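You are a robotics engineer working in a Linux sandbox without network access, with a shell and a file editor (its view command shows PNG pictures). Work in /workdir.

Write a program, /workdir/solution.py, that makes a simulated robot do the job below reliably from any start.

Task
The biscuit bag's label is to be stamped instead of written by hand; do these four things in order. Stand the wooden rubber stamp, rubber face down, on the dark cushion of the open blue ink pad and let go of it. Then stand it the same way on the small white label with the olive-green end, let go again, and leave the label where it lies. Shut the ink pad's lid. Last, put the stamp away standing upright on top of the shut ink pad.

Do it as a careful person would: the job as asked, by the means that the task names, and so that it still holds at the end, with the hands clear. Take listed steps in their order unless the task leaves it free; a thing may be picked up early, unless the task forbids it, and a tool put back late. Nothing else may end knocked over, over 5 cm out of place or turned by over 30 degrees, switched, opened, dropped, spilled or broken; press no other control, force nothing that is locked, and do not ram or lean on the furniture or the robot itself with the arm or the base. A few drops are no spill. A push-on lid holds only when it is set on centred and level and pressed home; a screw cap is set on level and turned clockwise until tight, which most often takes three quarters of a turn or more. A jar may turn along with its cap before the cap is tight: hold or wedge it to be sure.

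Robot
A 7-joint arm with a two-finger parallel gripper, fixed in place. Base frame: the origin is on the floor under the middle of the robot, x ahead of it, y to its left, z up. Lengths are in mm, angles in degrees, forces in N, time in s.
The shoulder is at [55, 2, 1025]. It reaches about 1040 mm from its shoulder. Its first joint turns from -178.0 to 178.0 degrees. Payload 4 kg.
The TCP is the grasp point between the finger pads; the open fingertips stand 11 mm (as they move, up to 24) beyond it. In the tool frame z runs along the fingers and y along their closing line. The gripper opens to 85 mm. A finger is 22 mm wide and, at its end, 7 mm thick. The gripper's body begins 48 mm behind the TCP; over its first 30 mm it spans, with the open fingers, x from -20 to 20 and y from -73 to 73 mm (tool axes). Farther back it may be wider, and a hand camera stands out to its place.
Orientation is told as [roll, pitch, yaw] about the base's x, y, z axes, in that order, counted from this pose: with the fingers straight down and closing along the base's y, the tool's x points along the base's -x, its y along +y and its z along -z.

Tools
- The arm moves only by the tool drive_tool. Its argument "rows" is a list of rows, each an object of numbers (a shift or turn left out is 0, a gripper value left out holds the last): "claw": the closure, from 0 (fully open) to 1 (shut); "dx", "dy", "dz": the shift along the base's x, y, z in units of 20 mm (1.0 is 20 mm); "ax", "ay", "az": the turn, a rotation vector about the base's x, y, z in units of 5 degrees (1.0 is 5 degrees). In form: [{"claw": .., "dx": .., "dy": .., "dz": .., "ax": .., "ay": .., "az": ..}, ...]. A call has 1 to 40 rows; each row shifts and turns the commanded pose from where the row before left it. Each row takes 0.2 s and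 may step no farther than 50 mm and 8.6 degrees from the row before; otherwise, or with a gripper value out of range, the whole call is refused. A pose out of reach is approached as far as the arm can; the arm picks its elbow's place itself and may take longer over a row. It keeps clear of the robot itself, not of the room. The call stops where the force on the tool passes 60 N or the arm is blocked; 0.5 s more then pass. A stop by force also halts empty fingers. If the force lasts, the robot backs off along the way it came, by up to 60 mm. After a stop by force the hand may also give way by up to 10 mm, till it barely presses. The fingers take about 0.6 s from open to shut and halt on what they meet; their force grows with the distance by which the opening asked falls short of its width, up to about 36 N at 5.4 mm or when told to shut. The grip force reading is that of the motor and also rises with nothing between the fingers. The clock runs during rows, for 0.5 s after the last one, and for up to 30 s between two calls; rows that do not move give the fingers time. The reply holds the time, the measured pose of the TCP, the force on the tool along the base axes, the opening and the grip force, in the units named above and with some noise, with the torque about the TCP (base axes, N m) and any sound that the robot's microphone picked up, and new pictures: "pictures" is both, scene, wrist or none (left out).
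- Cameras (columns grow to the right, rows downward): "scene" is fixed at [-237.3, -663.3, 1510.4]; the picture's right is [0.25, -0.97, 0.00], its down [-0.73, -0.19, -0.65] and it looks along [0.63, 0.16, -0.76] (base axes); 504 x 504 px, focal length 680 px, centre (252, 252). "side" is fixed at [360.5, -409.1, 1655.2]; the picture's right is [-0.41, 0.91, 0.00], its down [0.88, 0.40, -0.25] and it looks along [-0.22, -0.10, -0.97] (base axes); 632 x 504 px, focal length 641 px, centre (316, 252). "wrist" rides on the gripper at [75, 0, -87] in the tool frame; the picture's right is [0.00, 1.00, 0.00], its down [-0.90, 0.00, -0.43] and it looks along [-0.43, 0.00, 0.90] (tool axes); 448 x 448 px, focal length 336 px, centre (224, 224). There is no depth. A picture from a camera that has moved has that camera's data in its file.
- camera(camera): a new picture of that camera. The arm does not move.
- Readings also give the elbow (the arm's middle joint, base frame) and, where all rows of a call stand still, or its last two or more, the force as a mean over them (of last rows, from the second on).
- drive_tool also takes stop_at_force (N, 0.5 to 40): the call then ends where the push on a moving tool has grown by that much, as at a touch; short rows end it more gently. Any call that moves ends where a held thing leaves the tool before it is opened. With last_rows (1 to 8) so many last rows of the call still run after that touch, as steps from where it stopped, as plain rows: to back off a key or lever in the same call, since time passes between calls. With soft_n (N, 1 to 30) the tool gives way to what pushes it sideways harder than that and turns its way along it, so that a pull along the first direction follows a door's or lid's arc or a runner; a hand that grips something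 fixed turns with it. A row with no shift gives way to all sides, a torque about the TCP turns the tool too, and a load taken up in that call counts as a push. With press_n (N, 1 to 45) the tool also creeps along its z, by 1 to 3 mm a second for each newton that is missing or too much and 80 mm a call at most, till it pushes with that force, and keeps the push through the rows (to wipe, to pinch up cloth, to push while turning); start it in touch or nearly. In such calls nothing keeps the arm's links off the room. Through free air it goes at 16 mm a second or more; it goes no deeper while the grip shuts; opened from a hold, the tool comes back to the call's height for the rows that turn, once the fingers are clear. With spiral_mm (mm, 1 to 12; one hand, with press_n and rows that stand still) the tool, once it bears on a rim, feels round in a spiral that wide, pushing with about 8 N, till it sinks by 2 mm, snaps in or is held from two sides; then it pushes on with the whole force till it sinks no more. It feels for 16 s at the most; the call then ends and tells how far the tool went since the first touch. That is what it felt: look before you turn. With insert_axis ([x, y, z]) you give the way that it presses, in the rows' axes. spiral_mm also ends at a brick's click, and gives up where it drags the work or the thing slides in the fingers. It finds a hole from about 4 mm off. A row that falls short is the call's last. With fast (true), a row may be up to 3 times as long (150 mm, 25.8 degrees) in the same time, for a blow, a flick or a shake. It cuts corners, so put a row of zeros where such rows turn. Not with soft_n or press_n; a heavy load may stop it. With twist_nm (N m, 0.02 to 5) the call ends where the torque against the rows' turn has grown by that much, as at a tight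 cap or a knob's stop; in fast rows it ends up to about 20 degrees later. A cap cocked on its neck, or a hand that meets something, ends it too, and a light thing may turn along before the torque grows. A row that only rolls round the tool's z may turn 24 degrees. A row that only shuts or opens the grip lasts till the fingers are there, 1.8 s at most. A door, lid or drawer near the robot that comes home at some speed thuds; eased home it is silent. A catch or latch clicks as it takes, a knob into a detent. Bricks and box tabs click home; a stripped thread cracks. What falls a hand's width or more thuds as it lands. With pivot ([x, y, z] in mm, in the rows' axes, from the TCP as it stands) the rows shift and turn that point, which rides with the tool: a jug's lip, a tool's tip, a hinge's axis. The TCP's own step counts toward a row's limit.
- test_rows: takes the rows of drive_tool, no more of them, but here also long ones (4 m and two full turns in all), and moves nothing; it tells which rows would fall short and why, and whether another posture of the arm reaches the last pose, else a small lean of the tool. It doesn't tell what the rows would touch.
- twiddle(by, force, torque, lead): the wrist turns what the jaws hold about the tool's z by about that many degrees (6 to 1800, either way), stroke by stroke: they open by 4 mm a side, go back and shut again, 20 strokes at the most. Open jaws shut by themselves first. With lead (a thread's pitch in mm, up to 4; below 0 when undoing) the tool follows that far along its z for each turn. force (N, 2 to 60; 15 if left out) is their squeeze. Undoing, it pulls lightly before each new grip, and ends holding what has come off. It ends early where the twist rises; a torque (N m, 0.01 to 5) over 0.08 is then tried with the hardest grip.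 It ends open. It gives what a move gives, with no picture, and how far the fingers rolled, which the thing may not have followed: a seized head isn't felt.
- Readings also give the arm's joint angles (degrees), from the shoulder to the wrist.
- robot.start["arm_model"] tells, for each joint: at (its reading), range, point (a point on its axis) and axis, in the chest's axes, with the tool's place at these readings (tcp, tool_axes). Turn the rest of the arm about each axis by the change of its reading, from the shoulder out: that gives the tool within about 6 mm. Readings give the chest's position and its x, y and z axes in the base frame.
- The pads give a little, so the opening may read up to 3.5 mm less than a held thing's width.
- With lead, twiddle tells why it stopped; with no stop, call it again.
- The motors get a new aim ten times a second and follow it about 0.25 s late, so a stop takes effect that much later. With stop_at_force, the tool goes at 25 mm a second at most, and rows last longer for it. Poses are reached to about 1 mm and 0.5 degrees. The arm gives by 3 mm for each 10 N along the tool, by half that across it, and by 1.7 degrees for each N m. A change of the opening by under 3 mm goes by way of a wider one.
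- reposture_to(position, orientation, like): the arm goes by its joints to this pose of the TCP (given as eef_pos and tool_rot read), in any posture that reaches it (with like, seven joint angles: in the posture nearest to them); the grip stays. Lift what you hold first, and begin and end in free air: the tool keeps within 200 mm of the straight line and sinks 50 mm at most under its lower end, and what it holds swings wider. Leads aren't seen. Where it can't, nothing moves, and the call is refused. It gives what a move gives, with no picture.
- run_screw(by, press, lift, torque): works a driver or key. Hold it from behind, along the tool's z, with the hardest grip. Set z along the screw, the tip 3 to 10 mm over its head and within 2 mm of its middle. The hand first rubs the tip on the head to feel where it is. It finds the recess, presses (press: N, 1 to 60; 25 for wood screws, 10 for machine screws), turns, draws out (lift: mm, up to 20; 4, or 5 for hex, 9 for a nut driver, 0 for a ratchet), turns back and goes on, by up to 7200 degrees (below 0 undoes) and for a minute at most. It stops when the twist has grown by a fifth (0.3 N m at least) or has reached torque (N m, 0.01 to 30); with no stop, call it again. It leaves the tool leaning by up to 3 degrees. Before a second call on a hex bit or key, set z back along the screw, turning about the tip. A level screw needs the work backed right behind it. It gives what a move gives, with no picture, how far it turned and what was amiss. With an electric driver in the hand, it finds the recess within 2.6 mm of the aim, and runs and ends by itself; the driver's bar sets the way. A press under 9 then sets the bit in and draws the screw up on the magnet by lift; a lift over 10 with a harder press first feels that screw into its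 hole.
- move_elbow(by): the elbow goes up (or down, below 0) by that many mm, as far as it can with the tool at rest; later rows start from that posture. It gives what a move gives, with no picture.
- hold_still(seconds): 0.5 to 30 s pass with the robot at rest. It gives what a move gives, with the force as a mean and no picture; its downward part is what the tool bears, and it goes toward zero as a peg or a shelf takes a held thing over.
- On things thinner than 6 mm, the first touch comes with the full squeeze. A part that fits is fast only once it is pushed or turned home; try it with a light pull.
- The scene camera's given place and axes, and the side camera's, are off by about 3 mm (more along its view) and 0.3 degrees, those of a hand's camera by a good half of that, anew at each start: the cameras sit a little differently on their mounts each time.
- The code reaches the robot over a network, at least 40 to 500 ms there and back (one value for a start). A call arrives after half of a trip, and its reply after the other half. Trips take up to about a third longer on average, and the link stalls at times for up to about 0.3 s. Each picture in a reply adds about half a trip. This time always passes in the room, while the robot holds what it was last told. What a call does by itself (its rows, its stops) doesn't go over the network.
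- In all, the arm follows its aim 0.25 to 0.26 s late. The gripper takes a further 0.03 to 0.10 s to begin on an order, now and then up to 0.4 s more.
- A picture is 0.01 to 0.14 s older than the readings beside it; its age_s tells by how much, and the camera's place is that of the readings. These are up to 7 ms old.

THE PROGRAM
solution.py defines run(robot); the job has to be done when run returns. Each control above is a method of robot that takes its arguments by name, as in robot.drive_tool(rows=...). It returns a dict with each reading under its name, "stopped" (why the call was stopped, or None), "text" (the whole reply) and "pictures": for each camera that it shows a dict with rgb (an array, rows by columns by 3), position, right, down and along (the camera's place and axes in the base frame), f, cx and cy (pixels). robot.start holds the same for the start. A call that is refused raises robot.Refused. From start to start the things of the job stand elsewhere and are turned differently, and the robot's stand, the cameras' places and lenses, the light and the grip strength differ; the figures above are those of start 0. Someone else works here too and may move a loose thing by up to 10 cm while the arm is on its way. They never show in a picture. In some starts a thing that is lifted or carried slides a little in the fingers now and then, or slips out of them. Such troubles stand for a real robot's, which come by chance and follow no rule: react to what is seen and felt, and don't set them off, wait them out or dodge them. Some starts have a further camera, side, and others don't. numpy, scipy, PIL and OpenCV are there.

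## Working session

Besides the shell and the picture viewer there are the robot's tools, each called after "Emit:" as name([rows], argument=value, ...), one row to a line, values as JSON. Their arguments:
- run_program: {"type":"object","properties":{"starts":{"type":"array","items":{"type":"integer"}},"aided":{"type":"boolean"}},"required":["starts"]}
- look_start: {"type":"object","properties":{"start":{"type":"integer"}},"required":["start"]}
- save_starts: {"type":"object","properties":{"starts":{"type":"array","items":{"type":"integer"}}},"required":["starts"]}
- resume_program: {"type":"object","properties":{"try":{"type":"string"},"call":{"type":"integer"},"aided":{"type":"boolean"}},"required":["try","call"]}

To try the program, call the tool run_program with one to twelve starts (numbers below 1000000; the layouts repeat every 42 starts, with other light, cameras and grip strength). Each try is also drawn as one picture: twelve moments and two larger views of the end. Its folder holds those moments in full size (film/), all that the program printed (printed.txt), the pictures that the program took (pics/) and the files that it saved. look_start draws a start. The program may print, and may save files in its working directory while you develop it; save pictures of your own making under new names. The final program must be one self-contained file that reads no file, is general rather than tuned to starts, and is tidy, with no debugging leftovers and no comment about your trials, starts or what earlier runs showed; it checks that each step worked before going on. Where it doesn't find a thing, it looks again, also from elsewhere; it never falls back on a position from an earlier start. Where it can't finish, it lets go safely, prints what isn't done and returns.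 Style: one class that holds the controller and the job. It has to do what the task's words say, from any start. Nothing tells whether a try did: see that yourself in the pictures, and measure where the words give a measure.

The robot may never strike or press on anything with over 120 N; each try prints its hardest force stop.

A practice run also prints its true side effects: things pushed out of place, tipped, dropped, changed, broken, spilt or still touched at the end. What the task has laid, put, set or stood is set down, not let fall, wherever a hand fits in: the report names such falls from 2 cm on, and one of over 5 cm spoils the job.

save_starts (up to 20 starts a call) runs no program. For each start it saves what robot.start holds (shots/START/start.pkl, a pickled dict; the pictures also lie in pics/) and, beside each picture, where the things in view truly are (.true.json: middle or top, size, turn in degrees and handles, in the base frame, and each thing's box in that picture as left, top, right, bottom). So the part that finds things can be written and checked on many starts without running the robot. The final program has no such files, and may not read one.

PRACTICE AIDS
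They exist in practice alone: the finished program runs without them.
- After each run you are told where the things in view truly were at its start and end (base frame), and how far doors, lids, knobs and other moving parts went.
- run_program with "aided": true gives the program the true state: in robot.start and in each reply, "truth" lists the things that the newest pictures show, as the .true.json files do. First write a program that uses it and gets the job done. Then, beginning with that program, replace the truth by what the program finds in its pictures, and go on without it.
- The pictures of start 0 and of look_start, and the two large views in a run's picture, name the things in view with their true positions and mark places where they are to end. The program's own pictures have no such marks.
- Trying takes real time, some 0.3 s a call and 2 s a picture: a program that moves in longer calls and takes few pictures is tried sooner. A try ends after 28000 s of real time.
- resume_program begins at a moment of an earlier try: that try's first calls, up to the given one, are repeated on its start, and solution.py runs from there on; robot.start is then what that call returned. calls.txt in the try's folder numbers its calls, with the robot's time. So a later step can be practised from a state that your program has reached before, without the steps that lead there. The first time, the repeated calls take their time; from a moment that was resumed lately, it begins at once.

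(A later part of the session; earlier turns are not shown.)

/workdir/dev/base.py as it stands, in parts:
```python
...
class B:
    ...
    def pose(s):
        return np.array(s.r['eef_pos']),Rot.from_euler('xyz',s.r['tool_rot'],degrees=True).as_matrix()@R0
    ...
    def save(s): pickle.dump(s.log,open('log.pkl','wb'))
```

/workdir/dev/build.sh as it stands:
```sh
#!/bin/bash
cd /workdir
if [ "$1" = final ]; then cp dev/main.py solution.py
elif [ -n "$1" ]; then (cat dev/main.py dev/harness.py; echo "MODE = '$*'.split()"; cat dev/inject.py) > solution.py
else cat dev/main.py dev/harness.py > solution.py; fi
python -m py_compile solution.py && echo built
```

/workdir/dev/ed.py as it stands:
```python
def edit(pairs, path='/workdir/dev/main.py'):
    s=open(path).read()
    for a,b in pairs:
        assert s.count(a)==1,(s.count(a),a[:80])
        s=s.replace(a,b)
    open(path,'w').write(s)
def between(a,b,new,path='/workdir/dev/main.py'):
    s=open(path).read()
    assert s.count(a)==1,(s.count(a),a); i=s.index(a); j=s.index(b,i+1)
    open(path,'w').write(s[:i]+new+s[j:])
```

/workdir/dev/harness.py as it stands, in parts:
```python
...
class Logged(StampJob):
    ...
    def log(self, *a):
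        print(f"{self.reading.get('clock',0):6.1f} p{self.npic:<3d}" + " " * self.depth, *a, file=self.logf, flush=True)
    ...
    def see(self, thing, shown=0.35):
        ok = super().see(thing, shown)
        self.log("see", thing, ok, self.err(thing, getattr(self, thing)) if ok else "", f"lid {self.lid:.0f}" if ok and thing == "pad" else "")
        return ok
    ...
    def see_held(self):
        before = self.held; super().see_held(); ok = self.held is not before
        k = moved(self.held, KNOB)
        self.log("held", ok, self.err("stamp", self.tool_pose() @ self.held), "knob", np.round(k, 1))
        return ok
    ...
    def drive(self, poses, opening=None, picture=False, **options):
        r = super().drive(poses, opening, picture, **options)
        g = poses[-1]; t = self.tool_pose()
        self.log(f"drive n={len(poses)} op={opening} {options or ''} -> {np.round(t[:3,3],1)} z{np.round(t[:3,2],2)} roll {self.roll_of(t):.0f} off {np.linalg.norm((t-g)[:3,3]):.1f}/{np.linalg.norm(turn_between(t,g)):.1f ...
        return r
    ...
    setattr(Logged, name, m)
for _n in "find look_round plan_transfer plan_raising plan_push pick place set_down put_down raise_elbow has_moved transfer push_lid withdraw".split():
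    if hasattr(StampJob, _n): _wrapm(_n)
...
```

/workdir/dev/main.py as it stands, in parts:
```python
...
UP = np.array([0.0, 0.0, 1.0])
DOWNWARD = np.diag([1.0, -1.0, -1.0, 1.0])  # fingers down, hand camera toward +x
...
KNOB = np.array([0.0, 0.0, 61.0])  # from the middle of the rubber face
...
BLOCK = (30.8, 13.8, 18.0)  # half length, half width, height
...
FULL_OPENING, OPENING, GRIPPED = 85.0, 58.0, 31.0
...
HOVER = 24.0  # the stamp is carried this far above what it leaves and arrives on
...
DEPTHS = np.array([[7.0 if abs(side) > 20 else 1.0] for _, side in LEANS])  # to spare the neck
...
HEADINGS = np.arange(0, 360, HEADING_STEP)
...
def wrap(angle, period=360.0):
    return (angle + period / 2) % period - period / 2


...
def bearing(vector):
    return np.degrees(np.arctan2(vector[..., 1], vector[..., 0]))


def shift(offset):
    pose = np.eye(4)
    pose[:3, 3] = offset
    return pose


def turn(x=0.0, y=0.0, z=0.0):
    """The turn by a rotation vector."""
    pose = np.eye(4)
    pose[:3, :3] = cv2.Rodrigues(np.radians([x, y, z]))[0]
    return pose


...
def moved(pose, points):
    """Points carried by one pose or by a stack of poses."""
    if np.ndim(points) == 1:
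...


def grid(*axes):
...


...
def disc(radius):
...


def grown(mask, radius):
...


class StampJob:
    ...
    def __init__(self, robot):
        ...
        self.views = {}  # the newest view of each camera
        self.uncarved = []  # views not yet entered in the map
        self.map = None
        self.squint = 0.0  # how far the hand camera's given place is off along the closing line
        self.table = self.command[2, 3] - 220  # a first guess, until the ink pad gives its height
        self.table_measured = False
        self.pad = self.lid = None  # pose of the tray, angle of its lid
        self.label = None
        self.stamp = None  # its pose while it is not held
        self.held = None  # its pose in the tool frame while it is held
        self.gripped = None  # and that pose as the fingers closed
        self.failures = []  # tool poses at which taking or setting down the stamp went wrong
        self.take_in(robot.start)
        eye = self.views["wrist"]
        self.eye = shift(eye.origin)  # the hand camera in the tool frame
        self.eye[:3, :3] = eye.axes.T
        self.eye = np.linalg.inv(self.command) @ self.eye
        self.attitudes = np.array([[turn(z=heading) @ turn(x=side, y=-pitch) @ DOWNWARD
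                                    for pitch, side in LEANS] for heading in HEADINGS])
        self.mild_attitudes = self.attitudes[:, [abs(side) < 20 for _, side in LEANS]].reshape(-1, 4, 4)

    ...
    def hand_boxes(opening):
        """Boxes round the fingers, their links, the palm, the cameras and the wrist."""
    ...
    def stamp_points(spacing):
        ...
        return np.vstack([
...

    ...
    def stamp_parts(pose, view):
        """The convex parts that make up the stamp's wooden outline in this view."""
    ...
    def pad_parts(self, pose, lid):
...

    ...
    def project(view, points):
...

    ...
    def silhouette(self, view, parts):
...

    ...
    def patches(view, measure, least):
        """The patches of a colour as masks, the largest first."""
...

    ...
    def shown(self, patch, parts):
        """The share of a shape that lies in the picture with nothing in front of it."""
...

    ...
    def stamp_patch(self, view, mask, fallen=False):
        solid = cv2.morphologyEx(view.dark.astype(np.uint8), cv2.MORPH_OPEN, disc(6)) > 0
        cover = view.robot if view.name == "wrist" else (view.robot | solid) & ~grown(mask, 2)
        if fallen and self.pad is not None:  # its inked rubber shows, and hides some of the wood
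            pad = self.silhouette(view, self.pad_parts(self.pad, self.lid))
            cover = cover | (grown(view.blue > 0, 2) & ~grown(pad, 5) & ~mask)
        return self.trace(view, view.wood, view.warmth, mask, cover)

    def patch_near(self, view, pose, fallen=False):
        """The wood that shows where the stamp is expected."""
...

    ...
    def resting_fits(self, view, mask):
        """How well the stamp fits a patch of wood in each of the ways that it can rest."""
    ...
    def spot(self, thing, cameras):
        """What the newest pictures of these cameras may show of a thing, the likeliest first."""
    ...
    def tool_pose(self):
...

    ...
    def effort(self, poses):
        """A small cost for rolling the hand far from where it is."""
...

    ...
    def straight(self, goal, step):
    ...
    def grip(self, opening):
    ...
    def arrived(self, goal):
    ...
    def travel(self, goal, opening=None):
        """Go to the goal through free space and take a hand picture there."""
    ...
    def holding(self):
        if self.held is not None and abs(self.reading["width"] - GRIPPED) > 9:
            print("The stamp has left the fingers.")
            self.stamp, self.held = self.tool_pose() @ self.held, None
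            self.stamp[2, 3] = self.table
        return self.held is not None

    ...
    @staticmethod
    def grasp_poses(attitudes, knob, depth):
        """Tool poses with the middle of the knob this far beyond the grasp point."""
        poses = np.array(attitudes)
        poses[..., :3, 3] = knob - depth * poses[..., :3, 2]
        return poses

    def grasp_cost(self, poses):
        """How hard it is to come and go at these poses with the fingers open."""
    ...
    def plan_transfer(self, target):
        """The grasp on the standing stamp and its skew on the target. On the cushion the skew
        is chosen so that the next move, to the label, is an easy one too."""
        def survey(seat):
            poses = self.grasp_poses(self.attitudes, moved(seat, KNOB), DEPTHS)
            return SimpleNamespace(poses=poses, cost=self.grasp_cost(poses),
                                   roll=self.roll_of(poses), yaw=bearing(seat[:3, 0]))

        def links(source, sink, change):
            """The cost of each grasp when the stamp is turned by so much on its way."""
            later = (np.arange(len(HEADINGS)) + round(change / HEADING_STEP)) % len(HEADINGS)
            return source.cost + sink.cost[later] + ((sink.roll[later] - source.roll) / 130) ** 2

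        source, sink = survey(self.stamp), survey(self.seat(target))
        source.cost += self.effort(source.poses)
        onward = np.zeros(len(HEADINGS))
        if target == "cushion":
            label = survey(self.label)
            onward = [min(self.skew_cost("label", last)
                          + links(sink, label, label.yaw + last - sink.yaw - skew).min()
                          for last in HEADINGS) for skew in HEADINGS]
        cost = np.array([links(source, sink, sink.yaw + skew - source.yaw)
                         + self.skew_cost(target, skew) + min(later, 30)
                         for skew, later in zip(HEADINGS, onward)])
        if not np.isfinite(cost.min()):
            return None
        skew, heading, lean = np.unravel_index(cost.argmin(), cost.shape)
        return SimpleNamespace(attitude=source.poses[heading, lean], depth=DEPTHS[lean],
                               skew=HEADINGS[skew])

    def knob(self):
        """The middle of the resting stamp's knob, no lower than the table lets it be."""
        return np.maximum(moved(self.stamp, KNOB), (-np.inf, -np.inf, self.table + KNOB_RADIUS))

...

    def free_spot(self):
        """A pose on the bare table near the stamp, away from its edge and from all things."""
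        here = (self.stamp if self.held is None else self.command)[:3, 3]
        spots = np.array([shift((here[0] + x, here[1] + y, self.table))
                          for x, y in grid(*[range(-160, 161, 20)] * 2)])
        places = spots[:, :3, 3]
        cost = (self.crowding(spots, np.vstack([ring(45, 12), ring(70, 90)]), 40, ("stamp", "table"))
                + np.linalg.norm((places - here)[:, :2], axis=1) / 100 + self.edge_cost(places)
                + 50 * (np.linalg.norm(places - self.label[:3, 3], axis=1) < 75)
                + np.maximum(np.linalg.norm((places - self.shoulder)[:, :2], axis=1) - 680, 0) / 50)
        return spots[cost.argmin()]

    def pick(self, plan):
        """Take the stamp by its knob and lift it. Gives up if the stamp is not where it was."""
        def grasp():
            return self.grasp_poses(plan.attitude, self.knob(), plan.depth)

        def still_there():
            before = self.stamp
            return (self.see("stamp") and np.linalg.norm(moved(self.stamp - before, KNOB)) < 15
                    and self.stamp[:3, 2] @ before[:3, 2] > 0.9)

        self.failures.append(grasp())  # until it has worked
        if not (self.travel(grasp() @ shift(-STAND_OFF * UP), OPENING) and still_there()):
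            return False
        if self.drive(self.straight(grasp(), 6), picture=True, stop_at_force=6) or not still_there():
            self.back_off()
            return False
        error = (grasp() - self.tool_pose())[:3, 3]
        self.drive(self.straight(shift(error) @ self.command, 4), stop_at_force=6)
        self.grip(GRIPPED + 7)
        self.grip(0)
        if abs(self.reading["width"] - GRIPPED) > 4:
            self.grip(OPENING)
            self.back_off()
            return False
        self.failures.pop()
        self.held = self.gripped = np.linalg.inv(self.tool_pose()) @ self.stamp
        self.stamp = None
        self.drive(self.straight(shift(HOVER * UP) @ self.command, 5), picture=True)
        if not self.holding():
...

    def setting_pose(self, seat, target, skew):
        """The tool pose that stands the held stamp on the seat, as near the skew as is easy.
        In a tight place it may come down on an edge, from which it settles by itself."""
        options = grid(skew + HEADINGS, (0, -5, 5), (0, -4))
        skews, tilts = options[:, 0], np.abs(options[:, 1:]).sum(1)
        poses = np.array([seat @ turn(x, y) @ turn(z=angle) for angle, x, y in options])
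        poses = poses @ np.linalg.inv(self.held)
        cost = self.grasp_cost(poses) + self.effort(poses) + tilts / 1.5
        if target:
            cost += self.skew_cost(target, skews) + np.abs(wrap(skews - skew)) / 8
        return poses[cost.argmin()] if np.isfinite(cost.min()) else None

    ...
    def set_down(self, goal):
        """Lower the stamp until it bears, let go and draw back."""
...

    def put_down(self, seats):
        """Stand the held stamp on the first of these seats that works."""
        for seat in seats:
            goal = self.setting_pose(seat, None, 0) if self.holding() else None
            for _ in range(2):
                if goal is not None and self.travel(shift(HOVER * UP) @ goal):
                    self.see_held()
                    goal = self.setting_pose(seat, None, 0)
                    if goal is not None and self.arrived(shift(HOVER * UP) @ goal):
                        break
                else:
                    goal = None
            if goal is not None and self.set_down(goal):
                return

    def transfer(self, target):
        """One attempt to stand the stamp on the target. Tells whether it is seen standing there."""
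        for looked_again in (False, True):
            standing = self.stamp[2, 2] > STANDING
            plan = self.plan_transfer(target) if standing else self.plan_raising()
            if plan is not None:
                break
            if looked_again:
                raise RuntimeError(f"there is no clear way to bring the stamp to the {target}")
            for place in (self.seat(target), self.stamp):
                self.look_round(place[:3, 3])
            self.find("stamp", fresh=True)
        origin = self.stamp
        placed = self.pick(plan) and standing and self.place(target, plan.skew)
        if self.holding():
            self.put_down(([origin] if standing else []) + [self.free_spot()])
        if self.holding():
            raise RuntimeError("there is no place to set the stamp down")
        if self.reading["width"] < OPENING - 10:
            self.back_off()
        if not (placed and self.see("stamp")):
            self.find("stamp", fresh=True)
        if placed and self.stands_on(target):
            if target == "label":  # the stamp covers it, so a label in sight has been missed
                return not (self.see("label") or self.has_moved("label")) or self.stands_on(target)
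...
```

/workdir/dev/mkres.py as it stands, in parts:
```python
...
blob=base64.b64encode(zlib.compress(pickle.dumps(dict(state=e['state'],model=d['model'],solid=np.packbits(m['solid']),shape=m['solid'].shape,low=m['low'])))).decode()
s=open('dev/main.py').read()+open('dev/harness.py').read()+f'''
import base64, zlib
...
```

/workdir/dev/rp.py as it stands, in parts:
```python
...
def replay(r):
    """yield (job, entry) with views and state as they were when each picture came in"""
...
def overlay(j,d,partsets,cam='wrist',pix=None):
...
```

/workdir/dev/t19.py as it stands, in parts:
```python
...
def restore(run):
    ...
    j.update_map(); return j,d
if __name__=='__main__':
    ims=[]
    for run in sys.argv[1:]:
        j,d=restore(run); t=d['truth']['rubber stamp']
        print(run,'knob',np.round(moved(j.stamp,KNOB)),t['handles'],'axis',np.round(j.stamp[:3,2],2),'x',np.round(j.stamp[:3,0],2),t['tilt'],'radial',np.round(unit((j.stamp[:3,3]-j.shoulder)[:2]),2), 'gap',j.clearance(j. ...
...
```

View /workdir/pics/a.png

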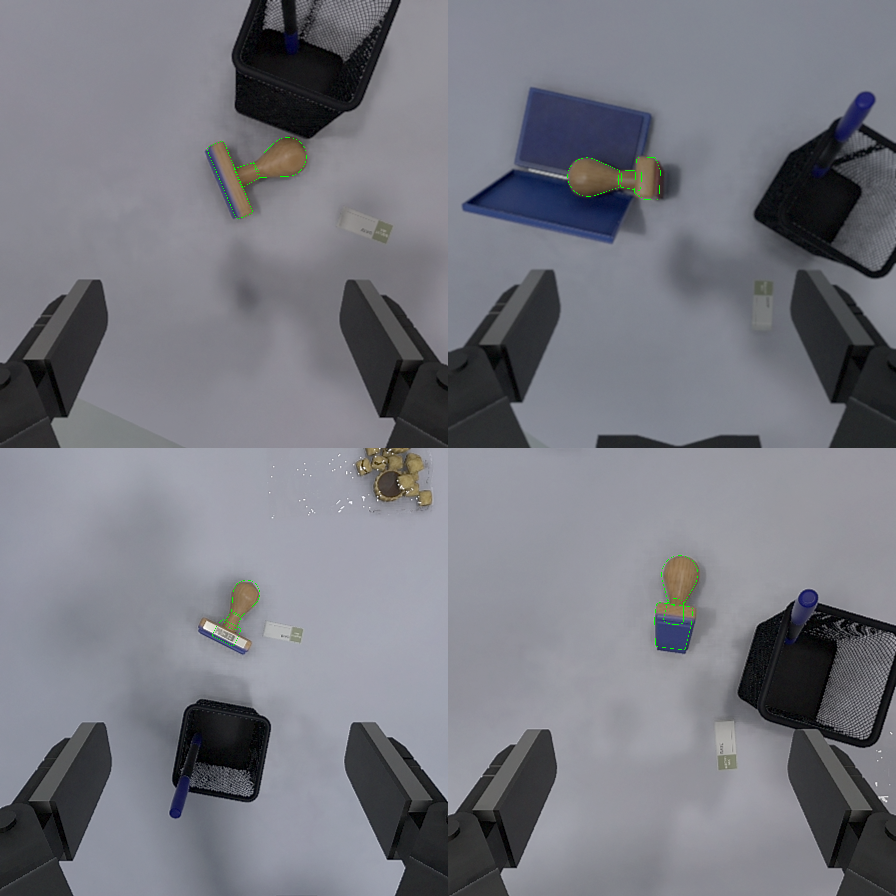

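```bash
cd /workdir; awk '/inject/{f=1} f' runs/026_start857/log.txt | grep -v "drive" | cut -c1-170 | head -40; python - <<'EOF'
exec(open('/workdir/dev/t19.py').read().replace("__main__","x"))
for j,d,take in replay('runs/026_start857'):
    if 'wrist' in d['pics'] and d['state']['stamp'] is not None and d['n']>20 and d['truth']['rubber stamp']['tilt']>50:
        take(); v=j.views['wrist']
        for m in j.patches(v,v.wood,60):
            f=j.resting_fits(v,m)
            if f: print(d['n'],[(round(s,2),round(np.degrees(np.arccos(p[2,2]))),round(j.shown(pa,j.stamp_parts(p,v)),2)) for s,p,pa in f])
EOF
```

```text
  92.3 p16    ### inject drop2
 109.6 p16   <place False 2.0s
 111.4 p17   >find stamp
 111.4 p19      loose 0.60
 111.4 p19      loose 0.74
 111.4 p19      spot stamp ['scene', 'wrist', 'side'] [(0.74, 0.97, [96, -743, 780]), (0.77, 0.39, [39, -785, 750])]
 119.3 p20      loose 0.65
 119.3 p20      loose 0.76
 119.3 p20      spot stamp ['wrist'] [(0.76, 1.0, [59, -769, 723])]
 119.3 p20    see stamp False  
 119.3 p22      loose 0.65
 119.3 p22      loose 0.76
 119.3 p22      spot stamp ['scene', 'wrist', 'side'] [(0.83, 0.93, [96, -743, 780]), (0.76, 1.0, [59, -769, 723]), (0.67, 0.65, [96, -739, 765])]
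 127.0 p23      loose 0.72
 127.0 p23      loose 0.75
 127.0 p23      spot stamp ['wrist'] []
 127.0 p23    see stamp False  
 127.0 p25      loose 0.72
 127.0 p25      loose 0.75
 127.0 p25      spot stamp ['scene', 'wrist', 'side'] [(0.86, 0.92, [95, -742, 780]), (0.66, 0.65, [96, -739, 765])]
 135.2 p26      loose 0.71
 135.2 p26      loose 0.77
 135.2 p26      spot stamp ['wrist'] [(0.77, 0.97, [103, -744, 768])]
 135.2 p26    see stamp False  
 135.2 p28      loose 0.71
 135.2 p28      loose 0.77
 135.2 p28      spot stamp ['scene', 'wrist', 'side'] [(0.77, 0.97, [103, -744, 768]), (0.73, 0.97, [96, -743, 780]), (0.68, 0.65, [96, -740, 765])]
 143.6 p29      loose 0.70
 143.6 p29      loose 0.84
 143.6 p29      spot stamp ['wrist'] [(0.84, 0.96, [96, -749, 738])]
 143.6 p29    see stamp True [  95.9 -749.4  737.8] yaw -140.8 tilt 75.3 ERR [ -2.9  -3.7 -18.3] -83.8 truetilt 89 
 143.6 p29   >find label
 143.6 p31      spot label ['scene', 'wrist', 'side'] [(0.98, 1.0, [31, -720, 750]), (0.97, 1.0, [27, -716, 750])]
 149.8 p32      spot label ['wrist'] [(0.98, 1.0, [31, -720, 750])]
 149.8 p32    see label True [  30.9 -720.   750.1] yaw -41.7 tilt 0.0 ERR [ 1.9 -1.   0.1] 0.3 truetilt 0 
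 149.8 p32  <transfer False 31.6s
 149.8 p32  >transfer cushion
 149.8 p32   >plan_raising
 149.8 p32   <plan_raising None 0.6s
 149.8 p32   >look_round
23 [(np.float64(0.67), 0, np.float64(1.0)), (np.float64(0.55), 89, np.float64(1.0)), (np.float64(0.71), 104, np.float64(0.98))]
26 [(np.float64(0.6), 0, np.float64(1.0)), (np.float64(0.57), 89, np.float64(1.0)), (np.float64(0.71), 104, np.float64(0.98))]
29 [(np.float64(0.65), 0, np.float64(1.0)), (np.float64(0.49), 89, np.float64(0.95)), (np.float64(0.7), 104, np.float64(0.97))]
32 [(np.float64(0.54), 0, np.float64(1.0)), (np.float64(0.55), 89, np.float64(1.0)), (np.float64(0.69), 104, np.float64(0.98))]
36 [(np.float64(0.6), 89, np.float64(0.81)), (np.float64(0.61), 104, np.float64(0.97))]
37 [(np.float64(0.51), 0, np.float64(1.0)), (np.float64(0.48), 89, np.float64(0.97)), (np.float64(0.63), 104, np.float64(0.97))]
38 [(np.float64(0.5), 0, np.float64(1.0)), (np.float64(0.85), 89, np.float64(0.99)), (np.float64(0.78), 104, np.float64(0.99))]
41 [(np.float64(0.67), 0, np.float64(1.0)), (np.float64(0.48), 89, np.float64(0.97)), (np.float64(0.68), 104, np.float64(0.98))]
44 [(np.float64(0.7), 0, np.float64(1.0)), (np.float64(0.51), 89, np.float64(1.0)), (np.float64(0.7), 104, np.float64(0.98))]
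```

```bash
cd /workdir/dev; python - <<'EOF'
from ed import *
edit([('''        if fallen and self.pad is not None:  # its inked rubber shows, and hides some of the wood
            pad = self.silhouette(view, self.pad_parts(self.pad, self.lid))
            cover = cover | (grown(view.blue > 0, 2) & ~grown(pad, 5) & ~mask)
''','''        if fallen and self.pad is not None:  # the inked rubber and the sticker hide some wood
            pad = self.silhouette(view, self.pad_parts(self.pad, self.lid))
            whole = mask | (grown(view.blue > 0, 2) & ~grown(pad, 5))
            whole = cv2.morphologyEx(whole.astype(np.uint8), cv2.MORPH_CLOSE,
                                     disc(0.18 * np.sqrt(np.count_nonzero(mask))))
            cover = cover | ((whole > 0) & ~grown(mask, 1))
''')])
EOF
cd /workdir; cat > dev/t20.py <<'EOF'
exec(open('/workdir/dev/t19.py').read().replace("__main__","x"))
ims=[]
for run in sys.argv[1:]:
  for j,d,take in replay(run):
    t=d['truth'].get('rubber stamp')
    if t and 'rubber stamp' in d['fresh'] and d['state']['stamp'] is not None and t['tilt']>50:
        take(); j.stamp=None
        for cam in d['pics']:
            r=j.spot('stamp',[cam]); v=j.views[cam]
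            if not r: print(run[-3:],d['n'],cam[:2],'none',end=' | '); continue
            f=r[0]; e=np.linalg.norm(moved(f.pose,KNOB)-t['handles'][0]); tl=np.degrees(np.arccos(f.pose[2,2]))
            bad=e>7 or abs(tl-t['tilt'])>8
            if cam=='wrist' or bad: print(run[-3:],d['n'],cam[:2],f"{f.score:.2f} {f.shown:.2f} e{e:.0f} t{tl-t['tilt']:.0f}",'BAD' if bad else '',end=' | ')
            if cam=='wrist' and (bad or f.score<0.85) and len(ims)<12:
                p=j.patch_near(v,f.pose,True); im=overlay(j,d,[(j.stamp_parts(f.pose,v),(0,255,0))],pix=p.pixels)
                im[cv2.resize((~p.clear).astype(np.uint8),None,fx=2,fy=2)>0,1]//=2
                x,y=np.clip(j.project(v,np.array(t['centre']))*2,0,895).astype(int); ims.append(cv2.copyMakeBorder(im,150,150,150,150,0)[y+20:y+280,x+20:x+280])
  print()
if ims:
    ims+=[0*ims[0]]*(-len(ims)%4)
    Image.fromarray(np.vstack([np.hstack(ims[i:i+4]) for i in range(0,len(ims),4)])).save('/workdir/pics/a.png')
EOF
python dev/t20.py runs/026_start85{2,5,7,8} runs/025_start842
```

```text
852 40 wr none | 852 41 sc none | 852 43 wr 0.96 0.97 e3 t-2  | 852 46 wr none | 852 47 wr none | 852 48 wr none | 852 49 wr none | 852 50 wr 0.91 0.93 e5 t-2  | 852 51 wr 0.93 0.93 e3 t-1  | 852 52 wr 0.89 0.94 e6 t-0  | 852 54 si none | 852 55 wr 0.96 0.97 e3 t-1  | 
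855 11 wr 0.89 1.00 e5 t15 BAD | 855 12 sc 0.79 0.97 e4 t12 BAD | 855 13 si 0.90 1.00 e3 t12 BAD | 855 14 wr 0.93 1.00 e3 t-1  | 855 15 sc 0.78 0.97 e4 t12 BAD | 855 16 si 0.90 1.00 e3 t12 BAD | 855 17 wr 0.95 1.00 e4 t6  | 855 18 wr 0.94 1.00 e25 t10 BAD | 855 19 wr 0.91 1.00 e6 t9 BAD | 855 20 wr none | 855 21 wr none | 855 22 wr 0.94 1.00 e6 t7  | 855 23 wr 0.93 1.00 e22 t9 BAD | 855 24 sc 0.78 0.97 e17 t12 BAD | 855 25 si 0.90 1.00 e5 t12 BAD | 855 26 wr 0.95 1.00 e8 t-5 BAD | 
857 17 wr 0.91 0.89 e2 t-1  | 857 18 sc 0.77 0.39 e47 t-89 BAD | 857 19 si 0.81 0.94 e3 t15 BAD | 857 20 wr 0.93 0.94 e2 t-1  | 857 22 si 0.87 0.91 e3 t15 BAD | 857 23 wr 0.92 0.94 e2 t3  | 857 25 si 0.89 0.92 e3 t15 BAD | 857 26 wr 0.90 0.93 e3 t1  | 857 27 sc 0.71 0.92 e4 t15 BAD | 857 28 si 0.79 0.94 e3 t15 BAD | 857 29 wr 0.95 0.87 e11 t-8 BAD | 857 30 sc 0.70 0.92 e4 t15 BAD | 857 31 si 0.82 0.93 e3 t15 BAD | 857 32 wr 0.92 0.93 e3 t3  | 857 33 wr none | 857 34 wr none | 857 35 wr none | 857 36 wr none | 857 37 wr 0.90 0.92 e2 t-0  | 857 38 wr 0.93 0.97 e3 t1  | 857 40 si 0.82 0.93 e3 t15 BAD | 857 41 wr 0.92 0.94 e2 t-1  | 857 43 si 0.86 0.92 e3 t15 BAD | 857 44 wr 0.90 0.94 e2 t-0  | 
858 52 wr 0.87 0.66 e1 t-2  | 858 53 sc 0.82 0.39 e11 t-4 BAD | 858 55 wr 0.95 0.80 e1 t-2  | 858 56 sc 0.77 0.43 e11 t-4 BAD | 858 58 wr none | 858 59 wr 0.89 0.97 e10 t-3 BAD | 858 60 wr none | 858 61 wr none | 858 62 wr none | 858 63 wr 0.87 0.74 e2 t-2  | 858 64 wr 0.89 0.94 e4 t-2  | 858 65 sc 0.81 0.38 e11 t-4 BAD | 858 67 wr 0.95 0.80 e1 t-2  | 
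842 39 wr none | 842 40 sc 0.83 0.92 e8 t0 BAD | 842 42 wr 0.93 0.97 e3 t1  | 842 43 sc 0.81 0.92 e7 t0 BAD | 842 44 si 0.88 0.57 e2 t15 BAD | 842 45 wr none | 842 46 wr 0.91 0.96 e4 t-1  | 842 47 wr 0.92 0.99 e3 t1  | 842 48 wr 0.93 0.99 e5 t2  | 842 49 wr none | 842 50 wr 0.93 0.78 e3 t-1  | 842 51 wr 0.89 0.94 e7 t-1  | 
```

View /workdir/pics/a.png

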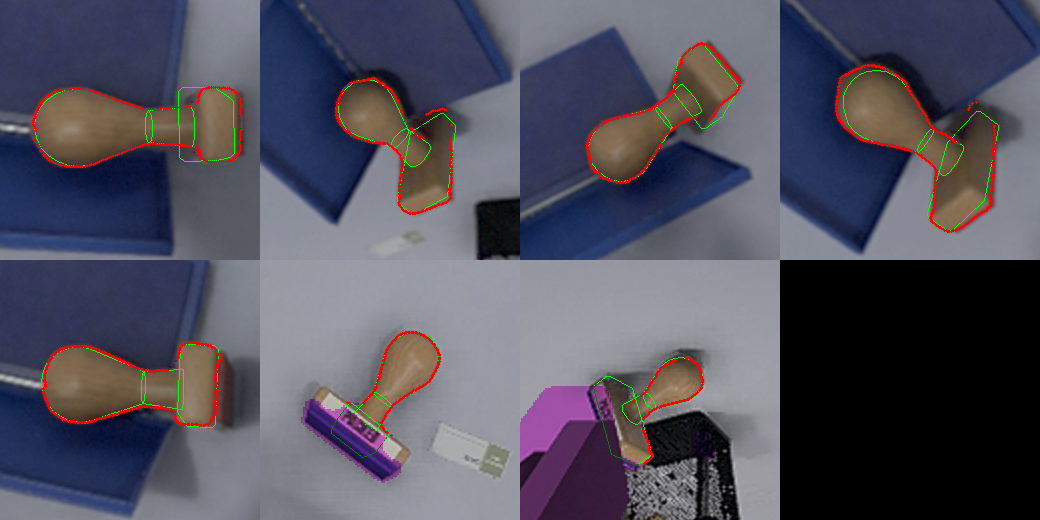

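```bash
cd /workdir/dev; python - <<'EOF'
from ed import *
edit([('''            pad = self.silhouette(view, self.pad_parts(self.pad, self.lid))
            whole = mask | (grown(view.blue > 0, 2) & ~grown(pad, 5))
            whole = cv2.morphologyEx(whole.astype(np.uint8), cv2.MORPH_CLOSE,
                                     disc(0.18 * np.sqrt(np.count_nonzero(mask))))
''','''            size = np.sqrt(np.count_nonzero(mask))
            beside = ndimage.distance_transform_edt(~mask) < 0.9 * size
            mask = mask | (beside & ndimage.binary_opening((view.wood > 0) & ~cover, np.ones((2, 2))))
            pad = self.silhouette(view, self.pad_parts(self.pad, self.lid))
            whole = mask | (grown(view.blue > 0, 2) & ~grown(pad, 5))
            whole = cv2.morphologyEx(whole.astype(np.uint8), cv2.MORPH_CLOSE, disc(0.2 * size))
''')])
between('    def knob(self):','    def free_spot(self):','''    def hold_point(self, hold):
        """Where a point of the resting stamp is, no lower than the table lets it be."""
        return np.maximum(moved(self.stamp, hold), (-np.inf, -np.inf, self.table + BLOCK[1] + 1))

    def fallen_grasps(self):
        """Ways to take the fallen stamp, by its knob or by an end of its block, with costs."""
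        axis = self.stamp[:3, 2]
        heading = turn(z=bearing(axis))
        holds = [(KNOB, GRIPPED, [heading @ turn(z=side + aside) @ turn(y=-pitch) @ DOWNWARD
                                  for side, aside, pitch
                                  in grid((0, 180), range(-30, 31, 10), range(-60, 61, 10))])]
        sloped = heading @ turn(y=-np.degrees(np.arcsin(axis[2])))
        for end in (-1, 1):
            if end * self.stamp[2, 0] > -0.3:
                holds.append((np.array([end * (BLOCK[0] - 4), 0, BLOCK[2] / 2]), BLOCK[2],
                              [sloped @ turn(z=side) @ turn(y=-pitch) @ DOWNWARD
                               for side, pitch in grid((90, 270), (-20, -10, 0, 10, 20))]))
        for hold, width, attitudes in holds:
            attitudes, point = np.array(attitudes), self.hold_point(hold)
            tips = moved(attitudes, np.vstack(self.hand_boxes(width)[:8:4]))[..., 2].min(1)
            depths = np.maximum((self.table + 1.5 - point[2] - tips) / -attitudes[:, 2, 2], 8)
            poses = self.grasp_poses(attitudes, point, depths[:, None])
            costs = self.grasp_cost(poses) + self.effort(poses) + (depths / 10) ** 2
            costs += 2 * (poses[:, 2, 0] < -0.1)  # the camera sees better from above
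            costs += 20 * (poses[:, :3, 1] @ axis) ** 2 if hold is KNOB else 4
            for i in np.flatnonzero(np.isfinite(costs)):
                yield costs[i], SimpleNamespace(attitude=poses[i], depth=depths[i], hold=hold,
                                                width=width)

    def plan_raising(self):
        """A grasp on the fallen stamp after which the hand can hold it upright. Failing that,
        one by which it can be laid out in the open, where the next grasp will be easier."""
        seats = self.free_spot() @ np.array([turn(z=yaw) for yaw in range(0, 360, 30)])
        seats = seats @ np.linalg.inv(self.stamp)
        plans = []
        for cost, plan in self.fallen_grasps():
            raising = self.grasp_cost(seats @ plan.attitude).min() if plan.hold is KNOB else np.inf
            plan.upright = raising < 20
            plans.append((cost + min(raising, 20), plan))
        return min(plans, key=score_of, default=(np.inf, None))[1]

''')
edit([
('''        return SimpleNamespace(attitude=source.poses[heading, lean], depth=DEPTHS[lean],
                               skew=HEADINGS[skew])''','''        return SimpleNamespace(attitude=source.poses[heading, lean], depth=DEPTHS[lean], hold=KNOB,
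                               width=GRIPPED, skew=HEADINGS[skew])'''),
('''    def grasp_poses(attitudes, knob, depth):
        """Tool poses with the middle of the knob this far beyond the grasp point."""
        poses = np.array(attitudes)
        poses[..., :3, 3] = knob - depth * poses[..., :3, 2]''','''    def grasp_poses(attitudes, point, depth):
        """Tool poses with a point of the stamp this far beyond the grasp point."""
        poses = np.array(attitudes)
        poses[..., :3, 3] = point - depth * poses[..., :3, 2]'''),
('"""Take the stamp by its knob and lift it. Gives up if the stamp is not where it was."""','"""Take the stamp and lift it. Gives up if it is not where it was."""'),
('self.grasp_poses(plan.attitude, self.knob(), plan.depth)','self.grasp_poses(plan.attitude, self.hold_point(plan.hold), plan.depth)'),
('''        self.grip(GRIPPED + 7)
        self.grip(0)
        if abs(self.reading["width"] - GRIPPED) > 4:''','''        self.grip(plan.width + 7)
        self.grip(0)
        if abs(self.reading["width"] - plan.width) > 4:'''),
('''        self.stamp = None
        self.drive(self.straight(shift(HOVER * UP) @ self.command, 5), picture=True)
        if not self.holding():
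            return False
        self.see_held()
        aside = np.clip(moved(self.held, KNOB)[1], -4, 4)  # in truth the fingers centre the knob
        self.squint += aside
''','''        self.stamp, self.held_width = None, plan.width
        self.drive(self.straight(shift(HOVER * UP) @ self.command, 5), picture=True)
        if not self.holding():
            return False
        self.see_held()
        aside = np.clip(moved(self.held, plan.hold)[1], -4, 4)  # in truth the fingers centre it
        self.squint += aside if plan.hold is KNOB else 0
'''),
('''abs(self.reading["width"] - GRIPPED) > 9:''','''abs(self.reading["width"] - self.held_width) > 9:'''),
('''        self.gripped = None  # and that pose as the fingers closed
''','''        self.gripped = None  # and that pose as the fingers closed
        self.held_width = GRIPPED
'''),
('''    def setting_pose(self, seat, target, skew):
        """The tool pose that stands the held stamp on the seat, as near the skew as is easy.
        In a tight place it may come down on an edge, from which it settles by itself."""
''','''    def laying_pose(self, spot):
        """The tool pose that lays the fallen stamp on the spot, its knob toward the robot."""
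        stamp = self.tool_pose() @ self.held
        stamp[:3, 3] = 0
        points = moved(stamp, self.stamp_points(4))
        stamp[:3, 3] = -np.append(points[:, :2].mean(0), points[:, 2].min())
        poses = np.array([spot @ turn(z=angle) @ stamp for angle in HEADINGS])
        awry = wrap(bearing(poses[:, :3, 2]) - bearing(self.shoulder - spot[:3, 3]))
        poses = poses @ np.linalg.inv(self.held)
        cost = self.grasp_cost(poses) + self.effort(poses) + (awry / 35) ** 2
        return poses[cost.argmin()] if np.isfinite(cost.min()) else None

    def setting_pose(self, seat, target=None, skew=0):
        """The tool pose that stands the held stamp on the seat, as near the skew as is easy.
        In a tight place it may come down on an edge, from which it settles by itself."""
'''),
])
between('    def put_down(self, seats):','    def transfer(self, target):','''    def put_down(self, seat, pose_for):
        """If the stamp is still held, try to set it down on the seat as the function says."""
        goal = pose_for(seat) if self.holding() else None
        for _ in range(2):
            if goal is None or not self.travel(shift(HOVER * UP) @ goal):
                return
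            self.see_held()
            goal = pose_for(seat)
            if goal is not None and self.arrived(shift(HOVER * UP) @ goal):
                break
        if goal is not None:
            self.set_down(goal)

    def put_aside(self, upright=True):
        """If the stamp is still held, stand it on the bare table, or else lay it there."""
        for pose_for in [self.setting_pose] * upright + [self.laying_pose]:
            if self.holding():
                self.put_down(self.free_spot(), pose_for)

''')
edit([('''        if self.holding():
            self.put_down(([origin] if standing else []) + [self.free_spot()])
''','''        if standing:
            self.put_down(origin, self.setting_pose)
        self.put_aside(standing or plan.upright)
'''),
('''        if self.holding():
            self.put_down([self.free_spot()])
''','''        self.put_aside()
''')])
s=open('harness.py').read()
s=s.replace("put_down raise_elbow","put_down laying_pose raise_elbow")
open('harness.py','w').write(s)
EOF
cd /workdir; python dev/t20.py runs/026_start857 | tr '|' '\n' | grep " wr 0" | tr '\n' '|'; cat > dev/t21.py <<'EOF'
exec(open('/workdir/dev/t19.py').read().replace("__main__","x"))
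import time
for run in sys.argv[1:]:
    j,d=restore(run); j.see('stamp'); t0=time.time()
    g=list(j.fallen_grasps()); p=j.plan_raising()
    print(run,len(g),sorted({(round(min(c for c,q in g if (q.hold==h.hold).all()),1),tuple(h.hold)) for _,h in g}), p and (np.round(p.attitude[:3,2],2),round(p.depth,1),p.hold,p.upright), round(time.time()-t0,1))
EOF
python dev/t21.py runs/026_start85{2,5,7,8} runs/025_start8{42,50} | sed 's/np.float64//g'
```

```text
857 17 wr 0.91 0.89 e2 t-1  | 857 20 wr 0.93 0.94 e2 t-1  | 857 23 wr 0.92 0.94 e2 t3  | 857 26 wr 0.90 0.93 e3 t1  | 857 29 wr 0.90 0.86 e2 t-1  | 857 32 wr 0.92 0.93 e3 t3  | 857 37 wr 0.90 0.92 e2 t-0  | 857 38 wr 0.93 0.97 e3 t1  | 857 41 wr 0.92 0.94 e2 t-1  | 857 44 wr 0.91 0.94 e2 t-0  |runs/026_start852 15 [((6.1), ((-26.8), (0.0), (9.0))), ((34.3), ((0.0), (0.0), (61.0)))] (array([ 0.18, -0.03, -0.98]), (13.2), array([-26.8,   0. ,   9. ]), False) 0.4
runs/026_start855 10 [((7.5), ((-26.8), (0.0), (9.0)))] (array([ 0.18,  0.02, -0.98]), (8.0), array([-26.8,   0. ,   9. ]), False) 0.3
runs/026_start857 10 [((3.6), ((0.0), (0.0), (61.0))), ((14.1), ((26.8), (0.0), (9.0)))] (array([-0.25, -0.23, -0.94]), (12.2), array([ 0.,  0., 61.]), np.False_) 0.3
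runs/026_start858 45 [((6.3), ((-26.8), (0.0), (9.0))), ((7.8), ((0.0), (0.0), (61.0)))] (array([-0.18, -0.39, -0.9 ]), (8.0), array([-26.8,   0. ,   9. ]), False) 1.0
runs/025_start842 126 [((1.0), ((0.0), (0.0), (61.0))), ((5.5), ((-26.8), (0.0), (9.0))), ((5.6), ((26.8), (0.0), (9.0)))] (array([ 0.33, -0.37, -0.87]), (13.3), array([ 0.,  0., 61.]), np.True_) 1.9
runs/025_start850 96 [((1.3), ((0.0), (0.0), (61.0))), ((5.6), ((-26.8), (0.0), (9.0))), ((5.6), ((26.8), (0.0), (9.0)))] (array([ 0.33, -0.38, -0.87]), (13.2), array([ 0.,  0., 61.]), np.True_) 1.5
```

```bash
cd /workdir; dev/build.sh dropx; cat > dev/brief.py <<'EOF'
import sys,re
for run in sys.argv[1:]:
    L=open(run+'/log.txt').read().split('\n'); out=[]
    for l in L:
        t=l[12:].strip()
        if t.startswith('>transfer'): out.append('|'+t[10:13])
        elif t.startswith('###'): out.append('#'+t.split()[-1])
        elif 'held thing left' in t: out.append('SLIP')
        elif t.startswith('<plan_raising'): out.append('R('+('None' if 'None' in t[:20] else ('knob' if "'width': 31" in t else 'block')+(',up' if 'True' in t else ',lay'))+')')
        elif t.startswith('<plan_transfer None'): out.append('NOPLAN')
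        elif t.startswith('<pick False'): out.append('pickF')
        elif t.startswith('<place False'): out.append('placeF')
        elif t.startswith('<set_down False'): out.append('setF')
        elif t.startswith('<push_lid'): out.append('lid:'+t.split()[1])
        elif t.startswith('NO ROUTE'): out.append('NOROUTE')
        elif t.startswith('>look_round'): out.append('lr')
        elif t.startswith('!!! MOVED') and 'lid' not in t and 'rubber' not in t and 'ink pad' not in t: out.append('MOVED:'+t[10:22])
        elif t.startswith('see stamp True') and float(re.search(r' tilt ([\d.]+)',t).group(1))>25 and out[-1]!='fallen': out.append('fallen')
    print(run[5:],' '.join(out))
EOF
```

```text
built
```

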